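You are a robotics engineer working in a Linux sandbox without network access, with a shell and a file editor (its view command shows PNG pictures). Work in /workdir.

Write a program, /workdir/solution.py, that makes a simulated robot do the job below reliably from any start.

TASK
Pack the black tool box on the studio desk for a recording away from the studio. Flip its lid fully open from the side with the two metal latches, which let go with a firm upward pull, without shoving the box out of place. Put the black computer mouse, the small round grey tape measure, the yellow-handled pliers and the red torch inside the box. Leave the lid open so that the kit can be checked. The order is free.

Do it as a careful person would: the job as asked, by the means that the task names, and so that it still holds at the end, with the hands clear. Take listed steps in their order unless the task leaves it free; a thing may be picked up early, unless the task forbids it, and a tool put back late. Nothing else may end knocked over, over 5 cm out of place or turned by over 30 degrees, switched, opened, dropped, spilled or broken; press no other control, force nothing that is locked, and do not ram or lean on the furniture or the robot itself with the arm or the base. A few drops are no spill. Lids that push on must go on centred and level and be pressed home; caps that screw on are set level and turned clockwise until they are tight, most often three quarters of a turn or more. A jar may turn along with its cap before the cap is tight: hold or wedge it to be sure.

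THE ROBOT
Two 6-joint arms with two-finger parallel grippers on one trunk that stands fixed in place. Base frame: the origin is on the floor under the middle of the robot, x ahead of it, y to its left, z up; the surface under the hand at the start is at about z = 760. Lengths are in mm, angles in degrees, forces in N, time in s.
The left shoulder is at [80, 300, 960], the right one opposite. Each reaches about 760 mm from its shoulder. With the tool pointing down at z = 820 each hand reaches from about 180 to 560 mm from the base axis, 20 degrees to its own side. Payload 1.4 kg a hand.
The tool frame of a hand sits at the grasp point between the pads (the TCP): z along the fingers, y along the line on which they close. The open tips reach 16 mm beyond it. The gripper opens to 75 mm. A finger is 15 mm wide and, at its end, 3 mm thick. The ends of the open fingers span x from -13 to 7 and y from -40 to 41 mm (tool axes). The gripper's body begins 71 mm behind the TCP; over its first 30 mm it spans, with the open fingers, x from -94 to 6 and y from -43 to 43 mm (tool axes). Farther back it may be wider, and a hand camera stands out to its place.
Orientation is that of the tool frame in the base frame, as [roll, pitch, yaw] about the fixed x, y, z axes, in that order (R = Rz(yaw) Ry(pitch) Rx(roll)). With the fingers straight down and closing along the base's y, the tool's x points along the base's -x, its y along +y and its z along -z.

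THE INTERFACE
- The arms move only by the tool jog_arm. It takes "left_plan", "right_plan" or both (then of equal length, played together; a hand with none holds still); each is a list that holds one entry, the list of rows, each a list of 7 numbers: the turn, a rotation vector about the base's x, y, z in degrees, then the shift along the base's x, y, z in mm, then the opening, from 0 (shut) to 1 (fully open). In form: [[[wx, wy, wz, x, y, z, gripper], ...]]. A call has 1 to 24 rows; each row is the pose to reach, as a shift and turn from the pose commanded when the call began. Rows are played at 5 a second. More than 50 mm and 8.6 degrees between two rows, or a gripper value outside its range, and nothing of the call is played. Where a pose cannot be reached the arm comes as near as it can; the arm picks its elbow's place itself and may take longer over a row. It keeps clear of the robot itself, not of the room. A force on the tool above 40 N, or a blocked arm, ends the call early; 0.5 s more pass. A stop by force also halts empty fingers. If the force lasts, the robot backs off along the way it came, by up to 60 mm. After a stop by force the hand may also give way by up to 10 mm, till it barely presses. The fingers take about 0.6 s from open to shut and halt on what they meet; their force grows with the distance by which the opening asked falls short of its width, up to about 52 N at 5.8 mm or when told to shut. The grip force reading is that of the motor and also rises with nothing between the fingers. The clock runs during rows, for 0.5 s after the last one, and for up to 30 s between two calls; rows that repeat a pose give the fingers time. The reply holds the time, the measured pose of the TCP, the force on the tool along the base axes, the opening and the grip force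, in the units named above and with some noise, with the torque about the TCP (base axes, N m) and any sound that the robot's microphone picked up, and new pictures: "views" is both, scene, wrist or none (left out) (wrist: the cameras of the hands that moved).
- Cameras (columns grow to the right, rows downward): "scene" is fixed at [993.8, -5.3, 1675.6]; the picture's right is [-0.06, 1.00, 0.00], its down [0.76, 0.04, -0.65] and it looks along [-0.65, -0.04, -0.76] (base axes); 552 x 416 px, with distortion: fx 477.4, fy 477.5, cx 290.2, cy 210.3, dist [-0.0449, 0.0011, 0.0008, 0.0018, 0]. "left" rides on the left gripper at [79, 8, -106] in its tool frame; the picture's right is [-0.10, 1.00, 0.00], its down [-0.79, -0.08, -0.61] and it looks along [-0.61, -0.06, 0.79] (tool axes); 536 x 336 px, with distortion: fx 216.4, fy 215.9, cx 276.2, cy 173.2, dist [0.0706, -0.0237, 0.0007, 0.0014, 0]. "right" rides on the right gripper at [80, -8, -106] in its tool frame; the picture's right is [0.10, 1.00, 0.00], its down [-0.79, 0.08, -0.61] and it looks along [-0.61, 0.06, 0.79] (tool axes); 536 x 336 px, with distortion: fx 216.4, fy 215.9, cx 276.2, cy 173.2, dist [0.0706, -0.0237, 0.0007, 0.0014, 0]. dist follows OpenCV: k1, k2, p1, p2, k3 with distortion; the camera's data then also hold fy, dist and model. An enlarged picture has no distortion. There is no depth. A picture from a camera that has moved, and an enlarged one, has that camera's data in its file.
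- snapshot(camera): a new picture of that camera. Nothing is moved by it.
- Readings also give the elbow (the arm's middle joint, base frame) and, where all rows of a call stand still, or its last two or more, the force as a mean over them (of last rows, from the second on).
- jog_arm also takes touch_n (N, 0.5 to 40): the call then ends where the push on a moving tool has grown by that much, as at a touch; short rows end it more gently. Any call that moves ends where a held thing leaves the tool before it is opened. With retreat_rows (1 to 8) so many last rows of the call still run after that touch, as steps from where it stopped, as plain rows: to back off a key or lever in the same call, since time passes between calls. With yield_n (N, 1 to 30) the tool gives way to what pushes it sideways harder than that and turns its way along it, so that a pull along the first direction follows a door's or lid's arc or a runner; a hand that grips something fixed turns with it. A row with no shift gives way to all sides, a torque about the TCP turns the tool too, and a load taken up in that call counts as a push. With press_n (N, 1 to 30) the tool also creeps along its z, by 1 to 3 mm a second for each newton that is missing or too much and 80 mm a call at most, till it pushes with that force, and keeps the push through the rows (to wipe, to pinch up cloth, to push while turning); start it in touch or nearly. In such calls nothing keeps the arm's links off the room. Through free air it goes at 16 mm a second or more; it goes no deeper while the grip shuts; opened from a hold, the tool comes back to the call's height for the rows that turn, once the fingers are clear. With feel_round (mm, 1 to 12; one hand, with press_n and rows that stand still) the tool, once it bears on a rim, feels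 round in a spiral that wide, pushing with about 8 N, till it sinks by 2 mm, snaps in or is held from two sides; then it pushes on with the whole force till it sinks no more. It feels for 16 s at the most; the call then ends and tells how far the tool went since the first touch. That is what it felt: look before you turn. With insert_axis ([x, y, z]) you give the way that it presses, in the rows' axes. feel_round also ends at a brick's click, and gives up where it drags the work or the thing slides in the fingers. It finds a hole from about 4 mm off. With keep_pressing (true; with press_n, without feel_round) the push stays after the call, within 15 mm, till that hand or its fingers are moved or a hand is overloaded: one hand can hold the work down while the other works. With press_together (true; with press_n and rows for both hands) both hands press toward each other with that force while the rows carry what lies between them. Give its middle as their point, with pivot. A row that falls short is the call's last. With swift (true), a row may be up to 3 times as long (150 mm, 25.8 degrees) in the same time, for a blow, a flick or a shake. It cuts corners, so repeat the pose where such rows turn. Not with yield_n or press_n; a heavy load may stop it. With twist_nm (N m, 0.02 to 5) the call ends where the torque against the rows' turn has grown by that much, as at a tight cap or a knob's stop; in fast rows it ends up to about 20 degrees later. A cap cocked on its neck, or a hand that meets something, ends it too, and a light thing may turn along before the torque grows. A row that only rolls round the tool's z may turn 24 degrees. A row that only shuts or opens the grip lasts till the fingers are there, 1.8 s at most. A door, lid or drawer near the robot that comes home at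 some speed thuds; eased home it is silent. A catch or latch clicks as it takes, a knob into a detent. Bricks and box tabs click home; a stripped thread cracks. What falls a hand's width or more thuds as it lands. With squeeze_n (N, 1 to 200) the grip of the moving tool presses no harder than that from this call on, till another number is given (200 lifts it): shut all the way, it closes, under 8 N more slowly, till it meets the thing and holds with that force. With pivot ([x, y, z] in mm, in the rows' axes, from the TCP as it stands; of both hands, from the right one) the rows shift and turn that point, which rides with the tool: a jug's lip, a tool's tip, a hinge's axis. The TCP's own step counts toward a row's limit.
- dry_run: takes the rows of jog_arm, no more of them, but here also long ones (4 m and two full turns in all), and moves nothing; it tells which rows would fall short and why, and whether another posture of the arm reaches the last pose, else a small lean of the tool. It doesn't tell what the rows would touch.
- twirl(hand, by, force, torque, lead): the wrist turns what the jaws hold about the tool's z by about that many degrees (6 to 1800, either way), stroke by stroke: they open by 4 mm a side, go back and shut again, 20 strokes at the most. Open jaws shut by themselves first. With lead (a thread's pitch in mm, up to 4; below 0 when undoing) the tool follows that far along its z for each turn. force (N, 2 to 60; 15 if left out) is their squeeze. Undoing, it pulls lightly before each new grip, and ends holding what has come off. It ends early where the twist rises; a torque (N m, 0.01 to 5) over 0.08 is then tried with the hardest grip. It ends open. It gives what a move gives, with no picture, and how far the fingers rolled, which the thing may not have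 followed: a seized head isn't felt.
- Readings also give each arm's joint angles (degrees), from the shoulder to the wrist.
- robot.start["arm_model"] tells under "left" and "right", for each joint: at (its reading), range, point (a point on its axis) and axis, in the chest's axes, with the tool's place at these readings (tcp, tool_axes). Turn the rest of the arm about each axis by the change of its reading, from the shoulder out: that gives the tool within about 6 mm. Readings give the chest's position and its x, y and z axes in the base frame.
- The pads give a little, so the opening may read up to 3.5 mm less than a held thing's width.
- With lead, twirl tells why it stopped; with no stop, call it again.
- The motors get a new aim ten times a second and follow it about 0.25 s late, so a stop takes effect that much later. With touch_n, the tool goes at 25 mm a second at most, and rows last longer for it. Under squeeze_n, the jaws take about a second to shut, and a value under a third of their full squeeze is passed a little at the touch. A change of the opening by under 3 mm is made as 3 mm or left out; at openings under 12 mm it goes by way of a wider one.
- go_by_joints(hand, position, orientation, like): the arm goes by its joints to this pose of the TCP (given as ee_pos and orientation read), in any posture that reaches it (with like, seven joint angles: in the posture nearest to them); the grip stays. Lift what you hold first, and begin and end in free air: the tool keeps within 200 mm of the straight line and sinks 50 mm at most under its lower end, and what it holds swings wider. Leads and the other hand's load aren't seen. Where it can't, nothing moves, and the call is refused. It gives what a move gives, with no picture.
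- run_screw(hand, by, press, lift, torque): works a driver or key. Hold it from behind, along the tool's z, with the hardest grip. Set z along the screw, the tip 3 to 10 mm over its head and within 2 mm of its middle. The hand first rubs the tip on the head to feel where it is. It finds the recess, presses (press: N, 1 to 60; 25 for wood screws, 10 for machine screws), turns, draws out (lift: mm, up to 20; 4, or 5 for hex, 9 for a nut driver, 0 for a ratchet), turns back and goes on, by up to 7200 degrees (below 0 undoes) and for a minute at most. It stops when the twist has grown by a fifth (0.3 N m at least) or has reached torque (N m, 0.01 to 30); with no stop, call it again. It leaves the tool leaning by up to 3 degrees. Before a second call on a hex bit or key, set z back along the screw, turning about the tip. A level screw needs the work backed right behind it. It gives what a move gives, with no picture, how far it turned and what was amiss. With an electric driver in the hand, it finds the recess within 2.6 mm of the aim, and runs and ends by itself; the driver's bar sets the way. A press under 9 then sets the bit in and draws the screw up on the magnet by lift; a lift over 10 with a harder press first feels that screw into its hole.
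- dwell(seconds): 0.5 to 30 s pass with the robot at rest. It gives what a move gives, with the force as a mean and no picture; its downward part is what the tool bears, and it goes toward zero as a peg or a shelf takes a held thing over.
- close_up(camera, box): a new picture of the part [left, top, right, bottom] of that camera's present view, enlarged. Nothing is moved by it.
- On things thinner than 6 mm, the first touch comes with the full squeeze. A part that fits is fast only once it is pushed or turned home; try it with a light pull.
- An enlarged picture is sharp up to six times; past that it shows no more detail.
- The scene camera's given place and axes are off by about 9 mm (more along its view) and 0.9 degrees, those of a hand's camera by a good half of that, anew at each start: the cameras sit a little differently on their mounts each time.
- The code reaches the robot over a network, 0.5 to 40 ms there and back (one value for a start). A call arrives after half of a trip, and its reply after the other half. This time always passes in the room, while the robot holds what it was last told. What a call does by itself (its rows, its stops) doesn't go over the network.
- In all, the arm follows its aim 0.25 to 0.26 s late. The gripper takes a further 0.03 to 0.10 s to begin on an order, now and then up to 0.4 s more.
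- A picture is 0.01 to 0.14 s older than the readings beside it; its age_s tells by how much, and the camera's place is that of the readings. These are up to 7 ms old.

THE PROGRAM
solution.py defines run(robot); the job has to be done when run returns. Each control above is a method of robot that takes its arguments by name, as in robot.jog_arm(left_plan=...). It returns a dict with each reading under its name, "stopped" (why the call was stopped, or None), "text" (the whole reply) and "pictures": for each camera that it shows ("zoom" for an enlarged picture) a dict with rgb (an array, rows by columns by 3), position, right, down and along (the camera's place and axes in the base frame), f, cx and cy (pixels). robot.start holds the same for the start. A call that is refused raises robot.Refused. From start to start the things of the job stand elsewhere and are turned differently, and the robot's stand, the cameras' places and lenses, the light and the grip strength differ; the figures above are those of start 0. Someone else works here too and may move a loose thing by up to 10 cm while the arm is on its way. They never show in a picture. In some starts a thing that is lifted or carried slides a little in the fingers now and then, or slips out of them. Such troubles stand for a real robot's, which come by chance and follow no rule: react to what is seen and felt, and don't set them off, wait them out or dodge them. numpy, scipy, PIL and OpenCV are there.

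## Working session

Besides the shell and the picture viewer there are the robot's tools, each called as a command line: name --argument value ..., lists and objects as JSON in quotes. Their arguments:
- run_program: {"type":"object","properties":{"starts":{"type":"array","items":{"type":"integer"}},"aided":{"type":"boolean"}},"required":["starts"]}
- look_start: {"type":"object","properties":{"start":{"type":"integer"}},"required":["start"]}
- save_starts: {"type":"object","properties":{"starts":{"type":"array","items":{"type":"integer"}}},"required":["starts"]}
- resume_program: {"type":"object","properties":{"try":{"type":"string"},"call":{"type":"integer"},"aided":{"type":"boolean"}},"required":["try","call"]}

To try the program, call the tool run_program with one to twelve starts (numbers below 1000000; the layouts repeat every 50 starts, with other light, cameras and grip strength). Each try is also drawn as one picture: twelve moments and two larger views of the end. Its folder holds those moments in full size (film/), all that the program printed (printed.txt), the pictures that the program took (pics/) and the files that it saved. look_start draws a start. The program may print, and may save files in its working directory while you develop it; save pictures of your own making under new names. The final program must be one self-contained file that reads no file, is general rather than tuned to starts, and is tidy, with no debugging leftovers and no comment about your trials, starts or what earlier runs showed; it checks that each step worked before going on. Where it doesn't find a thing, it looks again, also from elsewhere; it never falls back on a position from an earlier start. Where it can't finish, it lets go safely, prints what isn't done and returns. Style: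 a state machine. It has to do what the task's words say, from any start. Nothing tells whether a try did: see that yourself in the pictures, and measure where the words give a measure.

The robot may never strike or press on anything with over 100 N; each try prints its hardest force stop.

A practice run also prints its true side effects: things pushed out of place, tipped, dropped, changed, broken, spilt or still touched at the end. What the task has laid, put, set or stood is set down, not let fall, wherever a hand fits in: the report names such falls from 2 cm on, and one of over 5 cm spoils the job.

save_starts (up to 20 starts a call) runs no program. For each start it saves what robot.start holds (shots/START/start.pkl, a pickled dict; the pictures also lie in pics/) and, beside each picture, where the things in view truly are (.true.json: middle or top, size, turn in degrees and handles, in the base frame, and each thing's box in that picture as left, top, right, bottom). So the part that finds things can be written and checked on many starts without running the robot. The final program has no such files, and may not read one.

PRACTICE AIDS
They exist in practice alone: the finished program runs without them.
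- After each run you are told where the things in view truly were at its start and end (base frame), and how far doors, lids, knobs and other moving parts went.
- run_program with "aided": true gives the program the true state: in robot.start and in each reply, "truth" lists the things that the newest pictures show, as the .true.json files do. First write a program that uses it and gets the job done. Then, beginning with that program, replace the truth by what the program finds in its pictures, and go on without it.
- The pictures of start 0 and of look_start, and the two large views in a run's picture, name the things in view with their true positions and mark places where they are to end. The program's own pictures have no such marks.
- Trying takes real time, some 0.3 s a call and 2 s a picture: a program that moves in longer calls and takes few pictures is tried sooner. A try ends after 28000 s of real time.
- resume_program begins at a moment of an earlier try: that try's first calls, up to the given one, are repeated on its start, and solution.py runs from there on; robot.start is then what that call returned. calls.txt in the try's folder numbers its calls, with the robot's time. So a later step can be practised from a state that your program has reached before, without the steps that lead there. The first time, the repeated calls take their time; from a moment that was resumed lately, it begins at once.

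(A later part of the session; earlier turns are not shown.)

```bash
cd /workdir; cat dev/p2b_cal.py; cat dev/p2c_find.py
```

```text
# ------------------------------------------------------------- calibration

FINGER_EDGES = mirrored(np.vstack([edge(line, (1, 0, 0), limit=-2, step=4) for line in (
    [(5.7, 37.5, 5), (11.2, 37.5, -50)], [(-14.1, 37.5, 5), (-39.8, 37.5, -35)], [(7, 42.9, -8), (7, 57.7, -45)])]), 1)


def camera_shift(views):
    """How far a hand's camera sits from its stated place, from the open fingers in its pictures."""
    edges = np.mean([view.edges("grey") for view in views], 0)
    camera = copy.copy(views[0])
    camera.position, camera.axes = camera.mount
    shifts = grid(*[np.arange(-12, 13, 2.4)] * 3)
    for sigma in (2.0, 0.0):
        field = edge_field(edges, np.ones_like(camera.mask), sigma)

        def score(x):
            found, shown = edge_support(FINGER_EDGES, x, np.tile(np.eye(3), (len(x), 1, 1)), camera, field)
            return found.sum(1) / shown.sum(1)

        shifts = climb(score, shifts, 1.5, children=100)[0][None]
    return -shifts[0]


def match_views(views):
    """Index pairs of views and the rays in which both see the same point."""
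    features = [view.features() for view in views]
    rows = []
    for (i, (rays_a, marks_a)), (j, (rays_b, marks_b)) in itertools.combinations(enumerate(features), 2):
        distance = np.sqrt(np.maximum(2 - 2 * marks_a @ marks_b.T, 0))
        nearest = distance.argmin(1)
        first, second = np.partition(distance, 1, axis=1)[:, :2].T
        good = (first < 0.78 * second) & (distance.argmin(0)[nearest] == np.arange(len(nearest)))
        if good.sum() < 10:
            continue
        a, b = rays_a[good], rays_b[nearest[good]]
        agree = cv2.findEssentialMat(a[:, :2].copy(), b[:, :2].copy(), np.eye(3), cv2.RANSAC, 0.999, 0.005)[1]
        if agree is not None and agree.sum() >= 10:
            rows += [(i, j, *a[k], *b[k]) for k in RANDOM.permutation(np.flatnonzero(agree))[:50]]
    rows = np.array(rows).reshape(-1, 8)
    return rows[:, :2].astype(int), unit(rows[:, 2:5]), unit(rows[:, 5:])


class Calibration:
    """What the readings of one arm are off by: its joints' zeros and its camera's seat."""

    SPREAD = np.array([2.0] * 6 + [0.5] * 3 + [0.8] * 3)
    PLAY = np.array([0.1, 0.12, 0.15, 0.25, 0.2, 0.2])

    def __init__(self):
        self.values, self.shift = np.zeros(12), np.zeros(3)

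    def camera(self, view, values, play=0.0):
        tcp, tool, _ = forward(view.side, view.q + values[..., :6] + play)
        seat = tool @ rotmat(values[..., 6:9])
        return tcp + apply(seat, view.mount[0] + self.shift + values[..., 9:]), seat @ view.mount[1]


def calibrate(views, calibrations):
    """Fit both arms' calibrations so that matched rays meet; returns how many of them do."""
    for side, calibration in calibrations.items():
        calibration.shift = camera_shift([view for view in views if view.side == side])
    pairs, rays_a, rays_b = match_views(views)
    first = {side: 12 * i for i, side in enumerate(calibrations)}
    spread = np.r_[np.tile(Calibration.SPREAD, 2), np.tile(Calibration.PLAY, len(views))]

    def cameras(x):
        poses = [calibrations[view.side].camera(view, x[:, first[view.side]:][:, :12], x[:, 24 + 6 * i:][:, :6])
                 for i, view in enumerate(views)]
        return (np.stack(part, 1) for part in zip(*poses))

    def misses(x):
        """Pixels by which each pair of rays misses, and by which their crossing lies off the desk."""
        position, axes = cameras(x)
        a, b = apply(axes[:, pairs[:, 0]], rays_a), apply(axes[:, pairs[:, 1]], rays_b)
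        origin_a, origin_b = position[:, pairs[:, 0]], position[:, pairs[:, 1]]
        base = unit(origin_b - origin_a)
        normal_a, normal_b = np.cross(base, a), np.cross(base, b)
        skew = (normal_a * b).sum(-1) / np.sqrt((normal_a ** 2 + normal_b ** 2).sum(-1) + 1e-12)
        spot = origin_a + a * ((DESK - origin_a[..., 2]) / np.minimum(a[..., 2], -0.05))[..., None]
        along = (np.cross(b, unit(spot - origin_b)) * unit(normal_b)).sum(-1)
        return views[0].focal[0] * np.concatenate([skew, along], -1)

    x = np.zeros(len(spread))
    for scale in (15, 8, 4, 2, 1, 0.7, 0.5, 0.5, 0.5, 0.5, 0.5, 0.5):
        trials = misses(x + np.vstack([0 * x, 0.01 * np.diag(spread)]))
        miss, slope = trials[0], (trials[1:] - trials[0]) / 0.01
        skew, along = np.split(miss, 2)
        weight = 1 / (scale ** 2 + skew ** 2) / (1 + (skew / (4 * scale)) ** 2)
        weight = np.r_[weight, weight * 0.5 * (scale <= 1) / (1 + (along / 1.5) ** 2) ** 2]
        step = np.linalg.solve((slope * weight) @ slope.T + np.eye(len(x)), (slope * weight) @ miss + x / spread)
        x -= step * spread
    for side, calibration in calibrations.items():
        calibration.values = x[first[side]:][:12]
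    for view, position, axes in zip(views, *(part[0] for part in cameras(x[None]))):
        view.position, view.axes = position, axes
    return int((abs(skew) < 1).sum())


# ------------------------------------------------------------------ shapes
# A thing's frame has its origin on the surface under it and x along its length.

def arc(centre, radius, plane, start=0, end=360):
    angle = np.radians(np.linspace(start, end, 25))
    return np.array(centre) + radius * (np.outer(np.cos(angle), np.eye(3)[plane[0]]) + np.outer(np.sin(angle), np.eye(3)[plane[1]]))


def fourfold(*pieces):
    return mirrored(mirrored(np.vstack(pieces), 0), 1)


def mouse_shape():
    core = np.vstack([arc((29, 0, 10), 11, (0, 1), 0, 90), [(5, 10, 17)], arc((-24.3, 0, 16), 13.8, (0, 1), 90, 180)])
    outline = edge(core, lambda p: p * [1, 1, 0] - np.clip(p, [-24.3, 0, 0], [29, 0, 0]), 16, 0, step=8)
    wheel = edge([(17.5, 0, 32.5), (17.5, 3.7, 32.5), (36, 3.7, 29.5), (36, 0, 29.5)], UP, limit=0.3, step=5)
    return mirrored(np.vstack([outline, wheel]), 1)


def tape_shape():
    hub = np.array([0, 0, 33.5])
    rim = edge(arc(hub + [0, 16, 0], 25, (0, 2), -50, 230), lambda p: unit((p - hub) * [1, 0, 1]) + [0, 1, 0], 4.5, 0.5, step=14)
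    face = edge(arc(hub + [0, 17.5, 0], 28, (0, 2)), (0, 1, 0), limit=0.25, step=14)
    ends = [edge([hub - [0, 12, 0], hub + [0, 12, 0]], (s, 0, 0), 34.3, 0.3, step=8) for s in (-1, 1)]
    return np.vstack([mirrored(np.vstack([rim, face]), 1)] + ends)


def torch_shape():
    return mirrored(np.vstack([edge([(-78, 0, 15), (18, 0, 18.5)], (0, 1, 0), 16, 0, step=16),
                               edge([(45, 0, 22), (80, 0, 22)], (0, 1, 0), 22.5, 0, step=12),
                               edge([(-76, 0, 15), (-76, 12, 15)], (-1, 0, 0), 8, 0, step=6),
                               edge([(74, 0, 22), (74, 18, 22)], (1, 0, 0), 10, 0, step=9)]), 1)


def pliers_shape():
    grips = [edge([(-80, 20.5, 8), (-35, 20.7, 8), (12, 15.4, 8)], (0, s, 0), 7.9, 0, step=16) for s in (-1, 1)]
    return mirrored(np.vstack(grips + [edge([(-83.6, 16.5, 8), (-83.6, 24.5, 8)], (-1, 0, 0), 2, 0, step=4),
                                       edge([(16.4, 10.4, 8), (16.4, 19.4, 8)], (1, 0, 0), 2, 0, step=4)]), 1)


# The box's x runs along its hinge, its y from the latches to the hinge.
BODY_EDGES = fourfold(edge([(0, 98.5, 0), (120, 98.5, 0)], (0, 1, 0), step=30),
                      edge([(193.5, 0, 0), (193.5, 80, 0)], (1, 0, 0), step=27),
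                      edge([(178, 81.8, 15), (183.3, 87.1, 120)], (1, 1, 0), 16.7, 0.6, step=26),
                      edge([(0, 103.9, 123), (85, 103.9, 123)], (0, 1, 0), step=21),
                      edge([(150, 103.9, 123), (180, 103.9, 123)], (0, 1, 0), step=30),
                      edge([(198.6, 0, 123), (198.6, 85, 123)], (1, 0, 0), step=21))
LID_EDGES = fourfold(edge([(0, 92.3, 161.7), (175, 92.3, 161.7)], (0, 1, 1), 10.9, 0.6, step=25),
                     edge([(187.7, 0, 161.7), (187.7, 80, 161.7)], (1, 0, 1), 10.9, 0.6, step=20),
                     edge([(99.7, 0, 178.4), (99.7, 55, 178.4)], UP, step=27),
                     edge([(179.7, 0, 178.4), (179.7, 55, 178.4)], UP, step=27),
                     edge([(108, 63.7, 178.4), (170, 63.7, 178.4)], UP, step=21))
LATCH_EDGES = mirrored(np.vstack([
    edge([(94, -105.5, 108), (132, -105.5, 108), (132, -105.5, 143), (94, -105.5, 143), (94, -105.5, 108)], (0, -1, 0), step=12),
    edge([(0, -101, 129), (32, -101, 129)], (0, -1, 0.3), step=12),
    edge([(110, 104.4, 125), (148, 104.4, 125)], (0, 1, 0.3), step=6)]), 0)


# ----------------------------------------------------------------- finding

def frames(places, level=DESK):
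    """Origins and axes of places given as (x, y, yaw)."""
    return np.c_[places[:, :2], np.full(len(places), level)], about(2, places[:, 2])


def agreement(shape, channel, sigma, views, origins, axes, screens=()):
    """For each pose, how well the views bear the shape out; a few strong edges count less than a whole outline."""
    found, shown = total = np.zeros((2, len(origins), len(shape)), np.float32)
    middles = origins + apply(axes, shape[:, :3].mean(0))
    for view in views:
        seen = np.flatnonzero(view.shows(middles, screens))
        for part in np.split(seen, np.arange(1500, len(seen), 1500)) if len(seen) else ():
            total[:, part] += edge_support(shape, origins[part], axes[part], view, view.field(channel, sigma))
    support = 1 - np.exp(-4 * np.maximum(found / (shown + 0.05), -0.2))
    return (support * np.sqrt(shown)).sum(1) / (np.sqrt(shown).sum(1) + 0.35 * len(shape))


class Look:
    """How a kind of thing shows in pictures; `clear` are the half sizes of an oval of plain desk round it."""

    def __init__(self, shape, channel="grey", clear=None, step=(9, 9, 15)):
        self.shape, self.channel, self.step = shape, channel, np.array(step, float)
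        self.ring = None if clear is None else arc((0, 0, 0), 1, (0, 1))[1::2] * (*clear, 0)

    def clutter(self, views, origins, axes, screens):
        total = np.tile([0.3, 1.0], (len(origins), 1))
        for view in views if self.ring is not None else ():
            seen = np.flatnonzero(view.shows(origins + 20 * UP, screens))
            for part in np.split(seen, np.arange(9000, len(seen), 9000)) if len(seen) else ():
                pixels = view.pixels(origins[part, None] + self.ring @ np.swapaxes(axes[part], 1, 2))
                total[part] += cv2.remap(view.busy, pixels, None, cv2.INTER_LINEAR).sum(1)
        return np.maximum(total[:, 0] / total[:, 1] - 0.3, 0)

    def locate(self, views, low, high, screens=(), level=DESK, tries=8):
        """The best places (x, y, yaw) between two corners, with their scores, best first."""
        def score(places, sigma, thin=1, weight=0.0):
            poses = frames(places, level)
            value = agreement(self.shape[::thin], self.channel, sigma, views, *poses, screens)
            return value - weight * self.clutter(views, *poses, screens) if weight else value

        places = grid(*map(np.arange, (*low, 0), (*np.add(high, 1), 180), self.step))
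        for screen in screens:
            places = places[screen.distance(frames(places, level + 10)[0]) > 10]
        values, found = score(places, 2.5, 2, 0.4), []
        for _ in range(min(tries, len(places))):
            peak = places[values.argmax()]
            values[np.linalg.norm((places - peak)[:, :2], axis=1) < 3 * self.step[0]] = -1
            flipped = peak + np.append(2 * (about(2, peak[2]) @ self.shape[:, :3].mean(0))[:2], 180)
            ends = [climb(lambda x: score(x, 1.2), start[None], 0.7 * self.step, 4, 4, 60)[0] for start in (peak, flipped)]
            place = max((climb(lambda x: score(x, 0.6), end[None], 1.5, 4, 4, 40) for end in ends), key=lambda end: end[1])[0]
            found.append((place, score(place[None], 0.6, 1, 0.6)[0]))
        return sorted(found, key=lambda end: -end[1])


def round_shape(rings, walls):
    """An upright vessel from its rings (height, radius) and straight walls (from, to, radius)."""
    return np.vstack([edge(arc((0, 0, z), r, (0, 1)), UP, limit=-2, step=14) for z, r in rings]
                     + [edge([(0, 0, a), (0, 0, b)], (s, 0, 0), r, -1, step=14) for a, b, r in walls for s in (-1, 1)])


BOX_LOOK = Look(np.vstack([BODY_EDGES, LID_EDGES]), step=(14, 14, 5))
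CUP_LOOK = Look(round_shape([(92, 38)], [(8, 88, 38)]), step=(7, 7, 180))
BOTTLE_LOOK = Look(round_shape([(212, 15)], [(10, 150, 32), (195, 212, 15)]), step=(7, 7, 180))
```

```bash
cd /workdir; cat dev/p3_arm.py; cat dev/p4_box.py; cat dev/p6_job.py
```

```text
# -------------------------------------------------------------------- arms

class Failed(Exception):
    """A step did not work; the state machine decides what follows."""


def jog(orders, **options):
    """Play equally long lists of poses on one or both arms; False after a stop."""
    arms = list(orders)
    rows, last, pace = [], [arm.aim for arm in arms], 3.05 if options.get("swift") else 1
    for poses in zip(*orders.values()):
        steps = [(new[0] - old[0], rotvec(new[1] @ old[1].T)) for new, old in zip(poses, last)]
        parts = int(max(max(np.linalg.norm(shift) / 48, np.linalg.norm(swing) / 8.4) for shift, swing in steps) / pace) + 1
        rows += [[(old[0] + shift * t, rotmat(swing * t) @ old[1]) for old, (shift, swing) in zip(last, steps)]
                 for t in np.arange(1, parts + 1) / parts]
        last = poses
    if len(arms) == 1 and arms[0].squeeze:
        options["squeeze_n"] = arms[0].squeeze
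    for i in range(0, len(rows), 24):
        parts = dict(zip(arms, zip(*rows[i:i + 24])))
        plans = {arm.side + "_plan": [np.round([[*rotvec(axes @ arm.aim[1].T), *(tcp - arm.aim[0]), arm.opening / OPEN]
                                                for tcp, axes in part], 4).tolist()] for arm, part in parts.items()}
        reply = arms[0].robot.jog_arm(**plans, **options)
        for arm in (arms[0], arms[0].other):
            arm.reply, arm.aim = reply, parts[arm][-1] if arm in parts else arm.aim
            if reply["stopped"]:
                arm.aim, arm.goal, arm.trim = reading_pose(reply, arm.side), arm.q, np.zeros(6)
        if reply["stopped"]:
            return False
    return True


class Arm:
    """One arm, moved in true joint angles: the readings plus the calibration."""

    FRICTION = np.array([0.12, 0.3, 0.25, 0.22, 0.27, 0.25])
    STIFFNESS = np.array([90.0, 90.0, 90.0, 12.0, 12.0, 12.0])

    def __init__(self, robot, side):
        self.robot, self.side, self.other = robot, side, None
        self.reply = robot.start
        self.calibration = Calibration()
        self.aim = reading_pose(self.reply, side)
        self.goal = self.q
        self.heading, self.trim = np.zeros(6), np.zeros(6)
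        self.opening, self.squeeze = OPEN, None
        self.load, self.weight = np.zeros((0, 4)), 0.0

    @property
    def q(self):
        return inverse(self.side, *reading_pose(self.reply, self.side), nearest=True) + self.calibration.values[:6]

    @property
    def pose(self):
        return forward(self.side, self.q)[:2]

    @property
    def miss(self):
        return self.pose[0] - forward(self.side, self.goal)[0]

    @property
    def width(self):
        return self.reply[self.side + "_gripper_width"]

    @property
    def balls(self):
        return np.vstack([hand_balls(max(self.opening, self.width)), self.load])

    def give(self, q, force, torque=(0, 0, 0)):
        """Degrees by which the order must lead each joint for the TCP to exert a force and a torque."""
        tcp, axes, _ = forward(self.side, q + np.vstack([np.zeros(6), np.degrees(0.001) * np.eye(6)]))
        effort = (tcp[1:] - tcp[0]) @ force + 1000 * np.radians(rotvec(axes[1:] @ axes[0].T)) @ torque
        return np.degrees(effort / self.STIFFNESS)

    def order(self, q, *effort):
        """The pose to ask for to get to a posture, ahead of friction and load."""
        self.heading = np.clip(self.heading + (q - self.goal) / 0.15, -1, 1)
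        self.goal = q
        lead = self.trim + self.FRICTION * self.heading + self.give(q, *(effort or [self.weight * UP]))
        return forward(self.side, np.clip(q + lead - self.calibration.values[:6], Q_LOW - 1.5, Q_HIGH + 1.5))[:2]

    def play(self, postures, **options):
        return jog({self: [self.order(q) for q in postures]}, **options)

    def follow(self, line, step, **options):
        """Move along a dense line of postures, by about `step` mm a row."""
        tcp = forward(self.side, line)[0]
        length = np.maximum(np.linalg.norm(np.diff(tcp, axis=0), axis=1), 5.2 * np.linalg.norm(np.diff(line, axis=0), axis=1))
        run = np.r_[0, np.cumsum(length / np.broadcast_to(step, len(line))[1:] + 1e-9)]
        stops = np.linspace(0, run[-1], int(run[-1]) + 2)[1:]
        return self.play(np.stack([np.interp(stops, run, column) for column in line.T], 1), **options)

    def straight(self, tcp, axes=None, step=10.0, **options):
        start, start_axes, _ = forward(self.side, self.goal)
        t = np.linspace(0, 1, 25)[:, None]
        swing = np.zeros(3) if axes is None else rotvec(axes @ start_axes.T)
        line = inverse(self.side, start + (tcp - start) * t, rotmat(swing * t) @ start_axes, nearest=True)
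        return self.follow(np.clip(line, Q_LOW - 1, Q_HIGH + 1), step, **options)

    def settle(self, tolerance=1.5):
        """In free air, work off what sag and friction leave between the goal and the readings."""
        for _ in range(4):
            if np.linalg.norm(self.miss) < tolerance:
                break
            error = self.goal - self.q
            heading = np.where(abs(error) > 0.12, np.sign(error), self.heading)
            self.trim = np.clip(self.trim + np.where(heading * self.heading > 0, 0.8, 0.4) * error, -5, 5)
            self.heading = heading
            self.play([self.goal])

    def grip(self, opening, squeeze=None):
        self.opening, self.squeeze = float(np.clip(opening, 0, OPEN)), squeeze or self.squeeze
        jog({self: [self.aim] * 3})

    def look(self):
        view = View(self.side, {**self.reply, "pictures": self.robot.snapshot(camera=self.side)["pictures"]})
        view.position, view.axes = self.calibration.camera(view, self.calibration.values)
        return view

    def solids(self, q=None):
        """The arm as an obstacle to the other one."""
        hand = np.vstack([[(-5, 0, -5, 34), (-25, 0, -40, 52), (-44, 0, -95, 62), (65, 0, -113, 42)], self.load])
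        return [Balls(*arm_balls(self.side, self.q if q is None else q, hand))]

    def route(self, goal, solids, margin=35.0):
        """A line of postures round the solids, closer to them only near a tight start or goal."""
        start, balls = self.goal, self.balls
        ends = np.array([start, goal])
        tight = clearance(self.side, ends, balls, solids) - 2

        def is_free(q):
            away = np.linalg.norm((q[:, None] - ends) * Q_WEIGHT, axis=-1)
            needed = np.minimum(wanted, (tight + 0.03 * wanted * np.maximum(away - 2, 0)).min(1))
            return (clearance(self.side, q, balls, solids) > needed) & (joint_room(q) > min(0, joint_room(ends).min() - 1))

        for wanted in (margin, margin / 2, margin / 5):
            path = find_path(start, goal, is_free)
            if path:
                return np.vstack([joint_line(a, b, 0.5) for a, b in zip(path, path[1:])])
        raise Failed("no free path for the %s arm" % self.side)

    def travel(self, goal, solids, margin=35.0):
        line = self.route(goal, solids, margin)
        self.trim = np.zeros(6)
        return self.follow(line, np.clip(clearance(self.side, line, self.balls, solids) * 0.8, 8, 40))


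# ----------------------------------------------------------------- the box

class Box:
    """The tool box: its place (x, y, yaw) and its lid's angle."""

    HINGE = np.array([0.0, 106.0, 124.0])
    BAR_HEIGHT, LID_TOP, FLOOR, WIDE_OPEN = 191.0, 177.0, 4.0, 105.0
    INSIDE = np.array([190.0, 94.0])

    def __init__(self, place, angle=0.0):
        self.place, self.angle = np.array(place, float), angle

    @property
    def frame(self):
        return np.append(self.place[:2], DESK), about(2, self.place[2])

    def lid_frame(self, angle):
        """The frame in which the lid, at any angle, keeps the coordinates it has when shut."""
        hinge, axes = pose_of(self.frame, self.HINGE, about(0, -np.asarray(angle, float)))
        return hinge - apply(axes, self.HINGE), axes

    @staticmethod
    def block(frame, centre, half, radius=0.0):
        return Solid(pose_of(frame, centre)[0], np.subtract(half, radius), frame[1], radius)

    def body(self):
        return [self.block(self.frame, (0, 0, 62), (199, 105, 62), 2)]

    def walls(self):
        return [self.block(self.frame, centre, half) for s in (-1, 1)
                for centre, half in (((0, 100 * s, 62), (199, 5, 62)), ((195 * s, 0, 62), (4, 105, 62)))]

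    def lid(self, angle):
        return [self.block(self.lid_frame(angle), (0, 0, 150), (199, 105, 27), 10)]

    def bar(self, angle):
        return [self.block(self.lid_frame(angle), (0, 0, 187), (88, 12, 11), 6)]

    def skirt(self, angle):
        return [self.block(self.lid_frame(angle), (0, -102, 150), (199, 3, 27))]

    def solids(self, hollow=False):
        return (self.walls() if hollow else self.body()) + self.lid(self.angle) + self.bar(self.angle)


def room_and_gap(side, q, hand, solids, enough=25.0):
    """How comfortable postures are, in mm: the lesser of their joint room and their clearance."""
    value = np.minimum(3 * joint_room(q), enough)
    reached = value > 0
    if reached.any():
        value[reached] = np.minimum(value[reached], clearance(side, q[reached], hand, solids))
    return np.where(reached, value, value - 60)


class Lift:
    """A way for one hand to hold the carry bar and raise the lid to an angle."""

    LOW, HIGH = (-1, -45, -45, -48, -25), (1, 50, 45, 48, 25)

    def __init__(self, box, side, angle, solids):
        self.box, self.side, self.angle, self.solids = box, side, angle, solids
        self.choice, self.value = search(self.score, self.LOW, self.HIGH, 1500, 5)

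    def poses(self, angle, back=0.0, choices=None):
        flip, tilt, first_lean, last_lean, along = (self.choice if choices is None else choices).T
        lean = first_lean + (last_lean - first_lean) * np.asarray(angle) / self.angle
        axes = about(0, lean) @ tool_axes(180 * (flip > 0), tilt)
        tips = hand_balls(24)[:8]
        lowest = ((axes @ tips[:, :3].T)[..., 2, :] - tips[:, 3]).min(-1)
        rise = np.maximum(self.box.LID_TOP + 1 - lowest - self.box.BAR_HEIGHT, 0) / -axes[..., 2, 2]
        point = np.multiply.outer(along, (1, 0, 0)) + self.box.BAR_HEIGHT * UP - axes[..., 2] * (rise + back)[..., None]
        return pose_of(self.box.lid_frame(angle), point, axes)

    def posture(self, angle, back=0.0, choices=None):
        return inverse(self.side, *self.poses(angle, back, choices))

    def score(self, choices):
        hand, values = hand_balls(45)[12:], []
        steps = [(angle, 0) for angle in np.linspace(0, self.angle, int(self.angle / 20) + 2)] + [(0, 30), (self.angle, 30)]
        for angle, back in steps:
            solids = self.solids + self.box.body() + self.box.lid(angle)
            values.append(room_and_gap(self.side, self.posture(angle, back, choices), hand, solids, 18) + (back > 0) * 6)
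        _, tilt, first_lean, last_lean, along = abs(choices.T)
        strain = (tilt / 25) ** 2 + (first_lean / 18) ** 2 + (last_lean / 22) ** 2 + (along / 15) ** 2
        return np.min(values, 0) - strain - ((choices[:, 2] - choices[:, 3]) / 30) ** 2


class Push:
    """A way for the shut fingers of the other hand to get under the raised lid and push it over."""

    LOW, HIGH = (-60, -140, -60, -60, -35, -20, -180), (60, 140, 60, 60, 20, 40, 180)
    LAST = 88.0

    def __init__(self, box, side, gap, solids, holder):
        self.box, self.side, self.gap, self.solids, self.holder = box, side, gap, solids, holder
        self.first = gap / 2
        self.choice, self.value = search(self.score, self.LOW, self.HIGH, 4000, 7)

    def poses(self, angle, back=0.0, choices=None):
        choices = self.choice if choices is None else choices
        share = ((np.asarray(angle) - self.first) / (self.LAST - self.first))[..., None]
        along, heading, rise = np.moveaxis(choices[..., 0:6:2] * (1 - share) + choices[..., 1:6:2] * share, -1, 0)
        depth = np.interp(angle, (30, 75), (0, 46)) + 0 * along
        tip = pose_of(self.box.lid_frame(angle), np.stack([along, 0 * along - 68 + depth / 5, 124 + depth], -1))[0]
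        axes = tool_axes(self.box.place[2] + 90 + heading, 90 + rise) @ about(2, choices[..., 6])
        return tip - axes[..., 2] * (16 + back), axes

    def posture(self, angle, back=0.0, choices=None):
        return inverse(self.side, *self.poses(angle, back, choices))

    def score(self, choices):
        hand, box, values = hand_balls(0), self.box, []
        fixed = self.solids + box.body()
        for back in (0, 35, 70):
            solids = fixed + self.holder + box.lid(self.gap) + (box.lid(0) if back == 70 else [])
            values.append(room_and_gap(self.side, self.posture(self.first, back, choices), hand, solids))
        values.append(room_and_gap(self.side, self.posture(self.gap, 0, choices), hand, fixed + self.holder))
        for angle in np.linspace(self.gap, self.LAST, 6):
            q = self.posture(angle, 0, choices)
            values.append(room_and_gap(self.side, q, hand[18:], fixed + box.lid(angle)) + 8)
            if angle > 55:
                values.append(room_and_gap(self.side, q, hand[:18], box.skirt(angle)) + 8)
        return np.min(values, 0) - 0.04 * abs(choices[:, 2:4]).sum(1) - 0.01 * abs(choices[:, :2]).sum(1)


class Knock:
    """A way for the shut fingers of the other hand to knock on the lid beside its hinge."""

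    LOW, HIGH = (-150, -110, -10, -45), (150, 110, 65, 45)
    HEIGHT = 70.0

    def __init__(self, box, side, solids):
        self.box, self.side, self.solids = box, side, solids
        self.choice, self.value = search(self.score, self.LOW, self.HIGH, 2500, 6)

    def poses(self, height, choices=None):
        along, heading, tilt, lean = (self.choice if choices is None else choices).T
        tip = pose_of(self.box.frame, np.stack([along, 0 * along + 84, 0 * along + self.box.LID_TOP + height], -1))[0]
        axes = tool_axes(heading, tilt, lean)
        return tip - 16 * axes[..., 2], axes

    def posture(self, height, choices=None):
        return inverse(self.side, *self.poses(height, choices))

    def score(self, choices):
        hand, box = hand_balls(0)[12:], self.box.lid(0) + self.box.bar(0)
        values = [room_and_gap(self.side, self.posture(height, choices), hand, self.solids + box) for height in (0, self.HEIGHT)]
        slant = np.degrees(np.arccos(-self.poses(0, choices)[1][:, 2, 2]))
        return np.min(values, 0) - (choices[:, 0] / 50) ** 2 - (slant / 20) ** 2


# ----------------------------------------------------------------- the job

SURVEY = np.array([[-25, 30, 70, 75, 40, 75], [-40, 10, 95, 65, 35, 110], [-35, -5, 110, 80, 35, 100],
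                   [50, 20, 70, 80, -5, 60], [30, 30, 35, 80, 30, 100], [40, -40, 115, 65, 10, 40],
                   [-20, -40, 95, 75, 20, -75], [45, 5, 105, 45, -35, -95], [55, 10, 95, 60, -40, -110],
                   [30, 30, 65, 75, -30, -65]], float)
PARK = np.array([-30, -10, 90, 75, 0, 0], float)
FIXED = [DESK_TOP, CHEST, MAST]
UNSEEN = Solid([700, 0, DESK], [520, 900, 215])
LOW_THINGS = Solid([700, 0, DESK], [520, 900, 68])


def own(side, q):
    """A posture of the right arm, mirrored for the left one."""
    return q * np.array([-SIDES[side], 1, 1, 1, -SIDES[side], -SIDES[side]])


class Job:
    def __init__(self, robot):
        self.robot = robot
        self.arms = [Arm(robot, side) for side in SIDES]
        self.arms[1].other, self.arms[0].other = self.arms
        self.views, self.bystanders, self.box = [], [], None

    def around(self, arm):
        """Everything that an arm keeps clear of on its way."""
        return FIXED + [LOW_THINGS] + self.bystanders + self.box.solids() + arm.other.solids()

    def park(self, arm):
        arm.opening = OPEN
        arm.travel(own(arm.side, PARK), self.around(arm))

    def survey(self):
        high = FIXED + [UNSEEN]
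        for arm in self.arms:
            self.views.append(View(arm.side, self.robot.start))
            tcp = arm.pose[0]
            arm.straight(np.append(tcp[:2], max(tcp[2], DESK + 235)), step=30)
            arm.travel(own(arm.side, PARK), high)
        for arm in self.arms:
            for q in SURVEY:
                arm.travel(own(arm.side, q), high + arm.other.solids(), 20)
                self.views.append(arm.look())
            arm.travel(own(arm.side, PARK), high + arm.other.solids(), 20)
        calibrate(self.views, {arm.side: arm.calibration for arm in self.arms})
        for arm in self.arms:
            arm.goal = arm.goal + arm.calibration.values[:6]
        place = BOX_LOOK.locate(self.views, (330, -250), (760, 350), tries=3)[0][0]
        both = place + np.array([[0, 0, 0], [0, 0, 180]])
        self.box = Box(both[agreement(LATCH_EDGES, "grey", 0.6, self.views, *frames(both)).argmax()])
        for look, height, radius in ((CUP_LOOK, 95, 45), (BOTTLE_LOOK, 215, 36)):
            for place, score in look.locate(self.views, (200, -700), (800, 700), self.box.solids()):
                if score > 0.38:
                    self.bystanders.append(Solid([*place[:2], DESK], (0, 0, height - 0.6 * radius), radius=radius))
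        return "open_lid"

    def plan_lid(self):
        solids = FIXED + [LOW_THINGS] + self.bystanders
        parked = {arm: solids + arm.other.solids() for arm in self.arms}
        plans = [(Lift(self.box, arm.side, 103, parked[arm]), None) for arm in self.arms]
        for gap in (20, 14, 9):
            if max(lift.value for lift, _ in plans) > 10:
                break
            for arm in self.arms:
                lift = Lift(self.box, arm.side, gap, solids)
                if lift.value > -10:
                    holder = arm.solids(lift.posture(0)) + arm.solids(lift.posture(gap))
                    push = Push(self.box, arm.other.side, gap, solids, holder)
                    lift.value = min(lift.value, push.value + 6)
                    plans.append((lift, push))
        return max(plans, key=lambda plan: plan[0].value)

    def unlatch(self, arm, lift):
        """Pull straight up, harder and harder, till the bar rises."""
        tcp, axes = arm.pose
        for pull in np.arange(6, 32, 2):
            rise = arm.pose[0][2] - tcp[2]
            if rise > 12:
                return
            held = inverse(arm.side, tcp + rise * UP, axes, nearest=True)
            arm.trim += 0.6 * (held - arm.q)
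            arm.play([held] * 2, force=lambda q: pull * UP)
        raise Failed("the latches hold")

    def open_lid(self):
        lift, push = self.plan_lid()
        print(lift.side, lift.angle, lift.choice, lift.value, push and (push.choice, push.value))
        arm = self.arms[lift.side == "right"]
        helper = arm.other
        if push:
            helper.opening = 0.0
            helper.travel(push.posture(push.first, 70), self.around(helper))
            helper.settle()
        arm.opening = 45.0
        arm.travel(lift.posture(0, 30), self.around(arm))
        arm.settle()
        arm.straight(*lift.poses(0), step=6)
        arm.grip(0, 40)
        across = self.box.frame[1][:, 1]
        self.box.place[:2] += (arm.miss @ across) * across[:2]
        self.unlatch(arm, lift)
        arm.trim, arm.squeeze = np.zeros(6), 14
        angles = np.linspace(min(8, lift.angle), lift.angle, int(lift.angle / 3.5))
        line = lift.posture(angles)

        def carry(q):
            angle = angles[np.linalg.norm(line - q, axis=1).argmin()]
            return LID_WEIGHT * np.cos(np.radians(angle + 16)) * self.box.lid_frame(angle / 2 + 10)[1][:, 2]

        arm.play(line, force=carry)
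        if push:
            helper.straight(*push.poses(push.first), step=10)
            helper.play(push.posture(np.linspace(push.first, push.gap, 4)), force=lambda q: LID_WEIGHT / 3 * UP)
        arm.opening = 45.0
        arm.play([arm.goal] * 2)
        arm.straight(*lift.poses(lift.angle, 30))
        self.box.angle = lift.angle
        self.park(arm)
        if push:
            helper.play(push.posture(np.arange(push.gap, push.LAST, 2.5)), force=lambda q: LID_WEIGHT / 4 * UP)
            helper.straight(*push.poses(push.LAST, 50))
            self.box.angle = Box.WIDE_OPEN
            self.park(helper)
        return "done"


LID_WEIGHT = 6.0


def run(robot):
    job, state = Job(robot), "survey"
    while state != "done":
        state = getattr(job, state)()
```

```bash
cd /workdir; cat dev/x7lib.py; echo ------; cat dev/x8.py; echo ------; cat dev/x7.py; echo -----; cat dev/tail_log.py dev/tail_res.py dev/mkstate.py dev/dry.py dev/build.sh
```

```text
def true_box(job):
    T = job.robot.T['tool box']
    if not hasattr(job, 'T0'): job.T0 = T
    if not hasattr(job, 'P0'): job.P0 = job.box.place.copy()
    job.box.place = job.P0 + [*(np.array(T['centre']) - job.T0['centre'])[:2], T['yaw'] - job.T0['yaw']]
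def lidstate(job):
    R = job.robot; L = R.T['tool box lid']; T = R.T['tool box']
    return L['now'], int(L['pivot'][2]) - 885, int(L['handles'][0][2]) - 891, ((np.array(T['centre']) - job.T0['centre']) @ job.box.frame[1])[:2], T['yaw'] - job.T0['yaw']
def see(job, a):
    job.robot.watch = True; jog({a: [a.aim]}); job.robot.watch = False
def hang(job, a, tcp, axes, top=26, torque=0.2, start=(8, 14, 17)):
    B = job.box.frame[1]; z0 = a.pose[0][2]
    for f in (*start, *range(18, top)):
        rise = a.pose[0][2] - z0
        if rise > 10 and f > 17: break
        held = inverse(a.side, tcp + rise * UP, axes, nearest=True)
        a.trim += 0.6 * (held - a.q)
        jog({a: [a.order(held, f * UP, -torque * B[:, 0])] * 2})
    return f
def relatch(job, a, tcp, axes):
    """lower, put the box back, press the lid home"""
    R = job.robot; a.trim[:] = 0
    q = inverse(a.side, tcp + 5 * UP, axes, nearest=True)
    jog({a: [a.order(q, 2 * UP)] * 3})
    for f in (-12, -22, -30):
        a.trim += 0.6 * (q - a.q)
        R.watch = True; jog({a: [a.order(q, f * UP)] * 3}); R.watch = False
        if R.T['tool box lid']['now'] < 0.5: break
    a.trim[:] = 0
    jog({a: [a.order(q, 8 * UP)] * 3})
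    for _ in range(3):
        a.trim += 0.7 * (q - a.q); jog({a: [a.order(q, 9 * UP)] * 2})
    a.trim[:] = 0; jog({a: [a.order(a.q)] * 2}); see(job, a)
def rear_poses(box, c, back, z, dip):
    x, heading, tilt, roll = c.T
    axes = tool_axes(box.place[2] - 90 + heading, 90 - tilt) @ about(2, roll)
    tip = pose_of(box.frame, np.stack([x, 0 * x + 104 + back, 0 * x + z + back * np.tan(np.radians(dip))], -1))[0]
    return tip - 16 * axes[..., 2], axes
TIP = np.array([(x, s * y, z) for z, xs, y in ((16, (-8, 6), 3), (-14, (-26, 8), 9)) for x in xs for s in (-1, 1)], float)
TIP = (TIP[:4, None] + (TIP[4:] - TIP[:4])[:, None] * np.linspace(0, 1, 31)[:, None]).reshape(-1, 3)
TIP = np.vstack([TIP] + [TIP[31 * i] + (TIP[31 * j] - TIP[31 * i]) * np.linspace(0, 1, 16)[:, None] for i, j in ((0, 1), (2, 3), (0, 2), (1, 3))])
def lip_geometry(c):
    along, heading, tilt, roll = c.T
    axes = tool_axes(90 + heading, 90 - tilt) @ about(2, roll)
    pts = TIP @ np.swapaxes(axes, -1, -2)
    d = pts[..., 1].max(-1, keepdims=True) - pts[..., 1]
    h = lambda k: (pts[..., 2] - 8 * np.maximum(d - k, 0)).max(-1)
    return axes, np.stack([np.take_along_axis(pts[..., 0], d.argmin(-1)[..., None], -1)[..., 0], pts[..., 1].max(-1), h(4.5)], -1), (h(5.5) - h(2.5)) / 3
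def lip_poses(box, c, s, slant=0.25, run=55):
    axes, off, slope = lip_geometry(c)
    p = np.stack([c[..., 0], 0 * c[..., 0] - 104 + 3 + slant * (s + 20), 0 * c[..., 0] + 125 + s], -1) - off
    return pose_of(box.frame, p, axes)
def plan_lip(box, side, solids, run=50):
    def score(c):
        v = [room_and_gap(side, inverse(side, *lip_poses(box, c, s)), hand_balls(0)[18:], solids + box.solids(), 15) for s in (-run, 0)]
        return np.min(v, 0) - (c[:, 0] / 8) ** 2 - 0.5 * np.degrees(np.arctan(lip_geometry(c)[2]))
    return search(score, (-20, -70, -15, -180), (20, 70, 45, 180), 4000, 7)
def stroke(side, q, direction):
    """joint change per mm of fingertip travel, the three big joints only"""
    tcp, axes, _ = forward(side, q + np.vstack([np.zeros(6), 0.01 * np.eye(6)[:3]]))
    tip = tcp + 16 * axes[..., 2]
    return np.r_[np.linalg.solve((tip[1:] - tip[0]).T / 0.01, unit(direction)), 0, 0, 0]
def tip_of(side, q):
    tcp, axes, _ = forward(side, q); return tcp + 16 * axes[..., 2]
------

def experiment(job):
    R = job.robot; box = job.box; true_box(job); B = box.frame[1]
    solids = FIXED + [Solid(R.T[n]['centre'], np.array(R.T[n]['size']) / 2, about(2, R.T[n]['yaw']), 8) for n in ('computer mouse', 'tape measure', 'pliers', 'torch')]
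    a, h = job.arms; c = np.array([-3, -19.1, 12.5, -98.3])
    lift = Lift(box, a.side, 15, solids)
    def line():
        p, ax = lip_poses(box, c, 0, 0)
        q = inverse(h.side, p + B @ (0, 2, 3), ax); dq = stroke(h.side, q, B @ (0, 0.15, 1))
        return lambda s: q + s * dq
    Q = line(); print([(tip_of(h.side, Q(s)) - box.frame[0]) @ B for s in (-45, -20, 0, 40)])
    out = stroke(h.side, Q(-30), -B[:, 1])
    h.opening = 0.; h.travel(Q(-30) + 30 * out, solids + box.solids() + a.solids(), 20); h.settle()
    h.play([Q(-40) + 15 * out, Q(-45) + 8 * out]); h.settle()
    a.opening = 45.; a.travel(lift.posture(0, 30), job.around(a)); a.settle()
    a.straight(*lift.poses(0), step=6); a.grip(0, 200)
    tcp, axes = a.pose; a.trim[:] = 0
    for f in (8, 13, 16):
        jog({a: [a.order(inverse(a.side, tcp + f / 4 * UP, axes, nearest=True), f * UP)] * 2})
    see(job, a); tell(job, a, h)
    for depth in (30, 55, 80, 100):
        true_box(job); Q = line(); h.play([Q(-45)]); h.settle()
        R.watch = True; ok = jog({h: [h.order(Q(depth))]}, swift=True)
        tell(job, a, h, tag=depth)
        if not ok or lidstate(job)[0] > 1: break
        h.play([Q(s) for s in np.linspace(depth, -45, 7)[1:]]); R.watch = False
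------

def experiment(job):
    R = job.robot; box = job.box; true_box(job)
    a, h = job.arms
    solids = FIXED + [LOW_THINGS]
    for lean, variants in ((-14, ((108, 0, 10), (108, 30, 30), (90, 0, 10))), (-35, ((108, 0, 10), (108, 30, 30)))):
        true_box(job)
        Lift.LOW, Lift.HIGH = (-1, -45, lean - 5, lean - 5, -1), (1, 50, lean + 5, lean + 5, 1)
        lift = Lift(box, a.side, 10, solids); print('lift', lift.choice, lift.value, lift.poses(0)[1][:, 2] @ box.frame[1])
        a.opening = 45.; a.travel(lift.posture(0, 30), job.around(a)); a.settle()
        a.straight(*lift.poses(0), step=6); a.grip(0, 200)
        tcp, axes = a.pose
        for z, dip, tilt in variants:
            true_box(job); other = solids + a.solids()
            def score(c):
                v = [room_and_gap(h.side, inverse(h.side, *rear_poses(box, c, b, z, dip)), hand_balls(0)[12:], other + box.solids()) for b in (0, 60)]
                return np.min(v, 0) - (c[:, 0] / 20) ** 2 - (c[:, 1] / 20) ** 2 - ((c[:, 2] - tilt) / 10) ** 2
            c, v = search(score, (-120, -60, -10, -180), (120, 60, 60, 180))
            Q = lambda b: inverse(h.side, *rear_poses(box, c, b * np.cos(np.radians(dip)), z + 5, dip), nearest=True)
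            h.opening = 0.; h.travel(Q(70), job.around(h), 15); h.settle()
            f = hang(job, a, tcp, axes); see(job, a); print('variant', lean, z, dip, c, round(v), 'pull', f, lidstate(job))
            for depth in (25, 35, 45, 55, 65, 78):
                R.watch = True; ok = jog({h: [h.order(Q(b)) for b in (-depth, 70, 70)]}, swift=True); R.watch = False
                s = lidstate(job)
                if not ok or s[0] > 1: break
            print('  depth', depth, s)
            if not ok: h.straight(*forward(h.side, Q(70))[:2])
            relatch(job, a, tcp, axes); print('  back', lidstate(job))
        a.grip(45); a.straight(*lift.poses(0, 30)); job.park(h)
-----


# ---- dev only
import pickle, time, traceback
np.set_printoptions(precision=1, suppress=True, linewidth=220)
class Logged:
    def __init__(s, r): s.r = r; s.start = r.start; s.Refused = r.Refused; s.log = []; s.T = {t['name']: t for t in r.start.get('truth', [])}; s.n = 0; s.watch = False; s.marks = []
    def __getattr__(s, name):
        def f(**kw):
            if s.watch and name == 'jog_arm': kw = dict(kw, views='scene')
            r = getattr(s.r, name)(**kw); s.n += 1
            s.log.append((name, kw, {k: ({c: p for c, p in v.items() if c != 'scene'} if k == 'pictures' else v) for k, v in dict(r).items()}))
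            s.T.update({t['name']: t for t in r.get('truth', [])})
            if r.get('stopped'): print('  call', s.n, 'STOP', r['stopped'])
            for l in r.get('text', '').split('\n'):
                if 'sound' in l or 'hear' in l: print('  call', s.n, l)
            return r
        return f
    def save(s): pickle.dump((dict(s.start), s.log), open('log.pkl', 'wb'))
_run = run
def run(robot):
    robot = Logged(robot)
    try: _run(robot)
    except Exception: traceback.print_exc()
    finally: robot.save()

def restore(robot):
    job = Job(robot); job.box = Box(STATE['place']); robot.T = {**STATE['T'], **robot.T}
    for a in job.arms:
        a.calibration.values, a.calibration.shift = map(np.array, STATE['cal'][a.side])
        a.aim = tuple(map(np.array, STATE['aim'][a.side])); a.opening = STATE['op'][a.side]; a.goal = a.q
    return job
def tell(job, *arms, tag=''):
    R = job.robot; B = job.box.frame[1]; L, T = R.T['tool box lid'], R.T['tool box']
    if not hasattr(job, 'T0'): job.T0 = T
    print(R.n, tag, *[f"{a.side[0]} {(a.pose[0] - job.box.frame[0]) @ B} F{np.array(a.reply[a.side + '_force']) @ B} w{a.width}" for a in arms], 'lid', L['now'], 'z', int(L['pivot'][2]) - 885, int(L['handles'][0][2]) - 891, 'box', ((np.array(T['centre']) - job.T0['centre']) @ B)[:2], T['yaw'] - job.T0['yaw'])
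def _run(robot):
    experiment(restore(robot))
# usage: mkstate.py RUN CALL  -> dev/state.py (numbers for tail_res.py)
exec(open('/workdir/dev/data.py').read())
run,call=sys.argv[1],int(sys.argv[2])
st,log=pickle.load(open('/workdir/runs/'+run+'/log.pkl','rb'))
aim={s:reading_pose(st,s) for s in SIDES}; op={s:75. for s in SIDES}
for n,kw,r in log[:call]:
    if n!='jog_arm': continue
    for s in SIDES:
        if s+'_plan' in kw:
            row=np.array(kw[s+'_plan'][0][-1]); op[s]=row[6]*75
            aim[s]=reading_pose(r,s) if r['stopped'] else (aim[s][0]+row[3:6],rotmat(row[:3])@aim[s][1])
c=pickle.load(open('/workdir/runs/'+run+'/cal.pkl','rb'))[1]
place=[float(x) for x in re.search(r'box \[(.*?)\]',open('/workdir/runs/'+run+'/printed.txt').read()).group(1).split()]
open('/workdir/dev/state.py','w').write('\nSTATE=%r\n'%dict(aim={s:(a[0].tolist(),a[1].tolist()) for s,a in aim.items()},op={s:float(o) for s,o in op.items()},cal={s:(v[0].tolist(),v[1].tolist()) for s,v in c.items()},place=place,T=allT(int(run.split('start')[1]))))
# usage: dry.py RUN CALL : play solution.py against a kinematic stand-in from that moment
import sys,runpy,pickle,os
sys.path.insert(0,'/workdir/dev')
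from fake import Fake
run,call=sys.argv[1],int(sys.argv[2])
st,log=pickle.load(open('/workdir/runs/'+run+'/log.pkl','rb'))
f=Fake(int(run.split('start')[1])%50); T=f.start['truth']
f.start=dict([r for n,k,r in log[:call] if 'left_ee_pos' in r][-1],truth=T,stopped=None); f.s=dict(f.start)
g=runpy.run_path('/workdir/solution.py'); os.chdir('/tmp'); g['run'](f)
#!/bin/sh
# usage: build.sh [dev tails...]
cd /workdir/dev; cat p1_kin.py p2_eye.py p2b_cal.py p2c_find.py p3_arm.py p4_box.py $(ls p5_*.py 2>/dev/null) p6_job.py "$@" > ../solution.py
```

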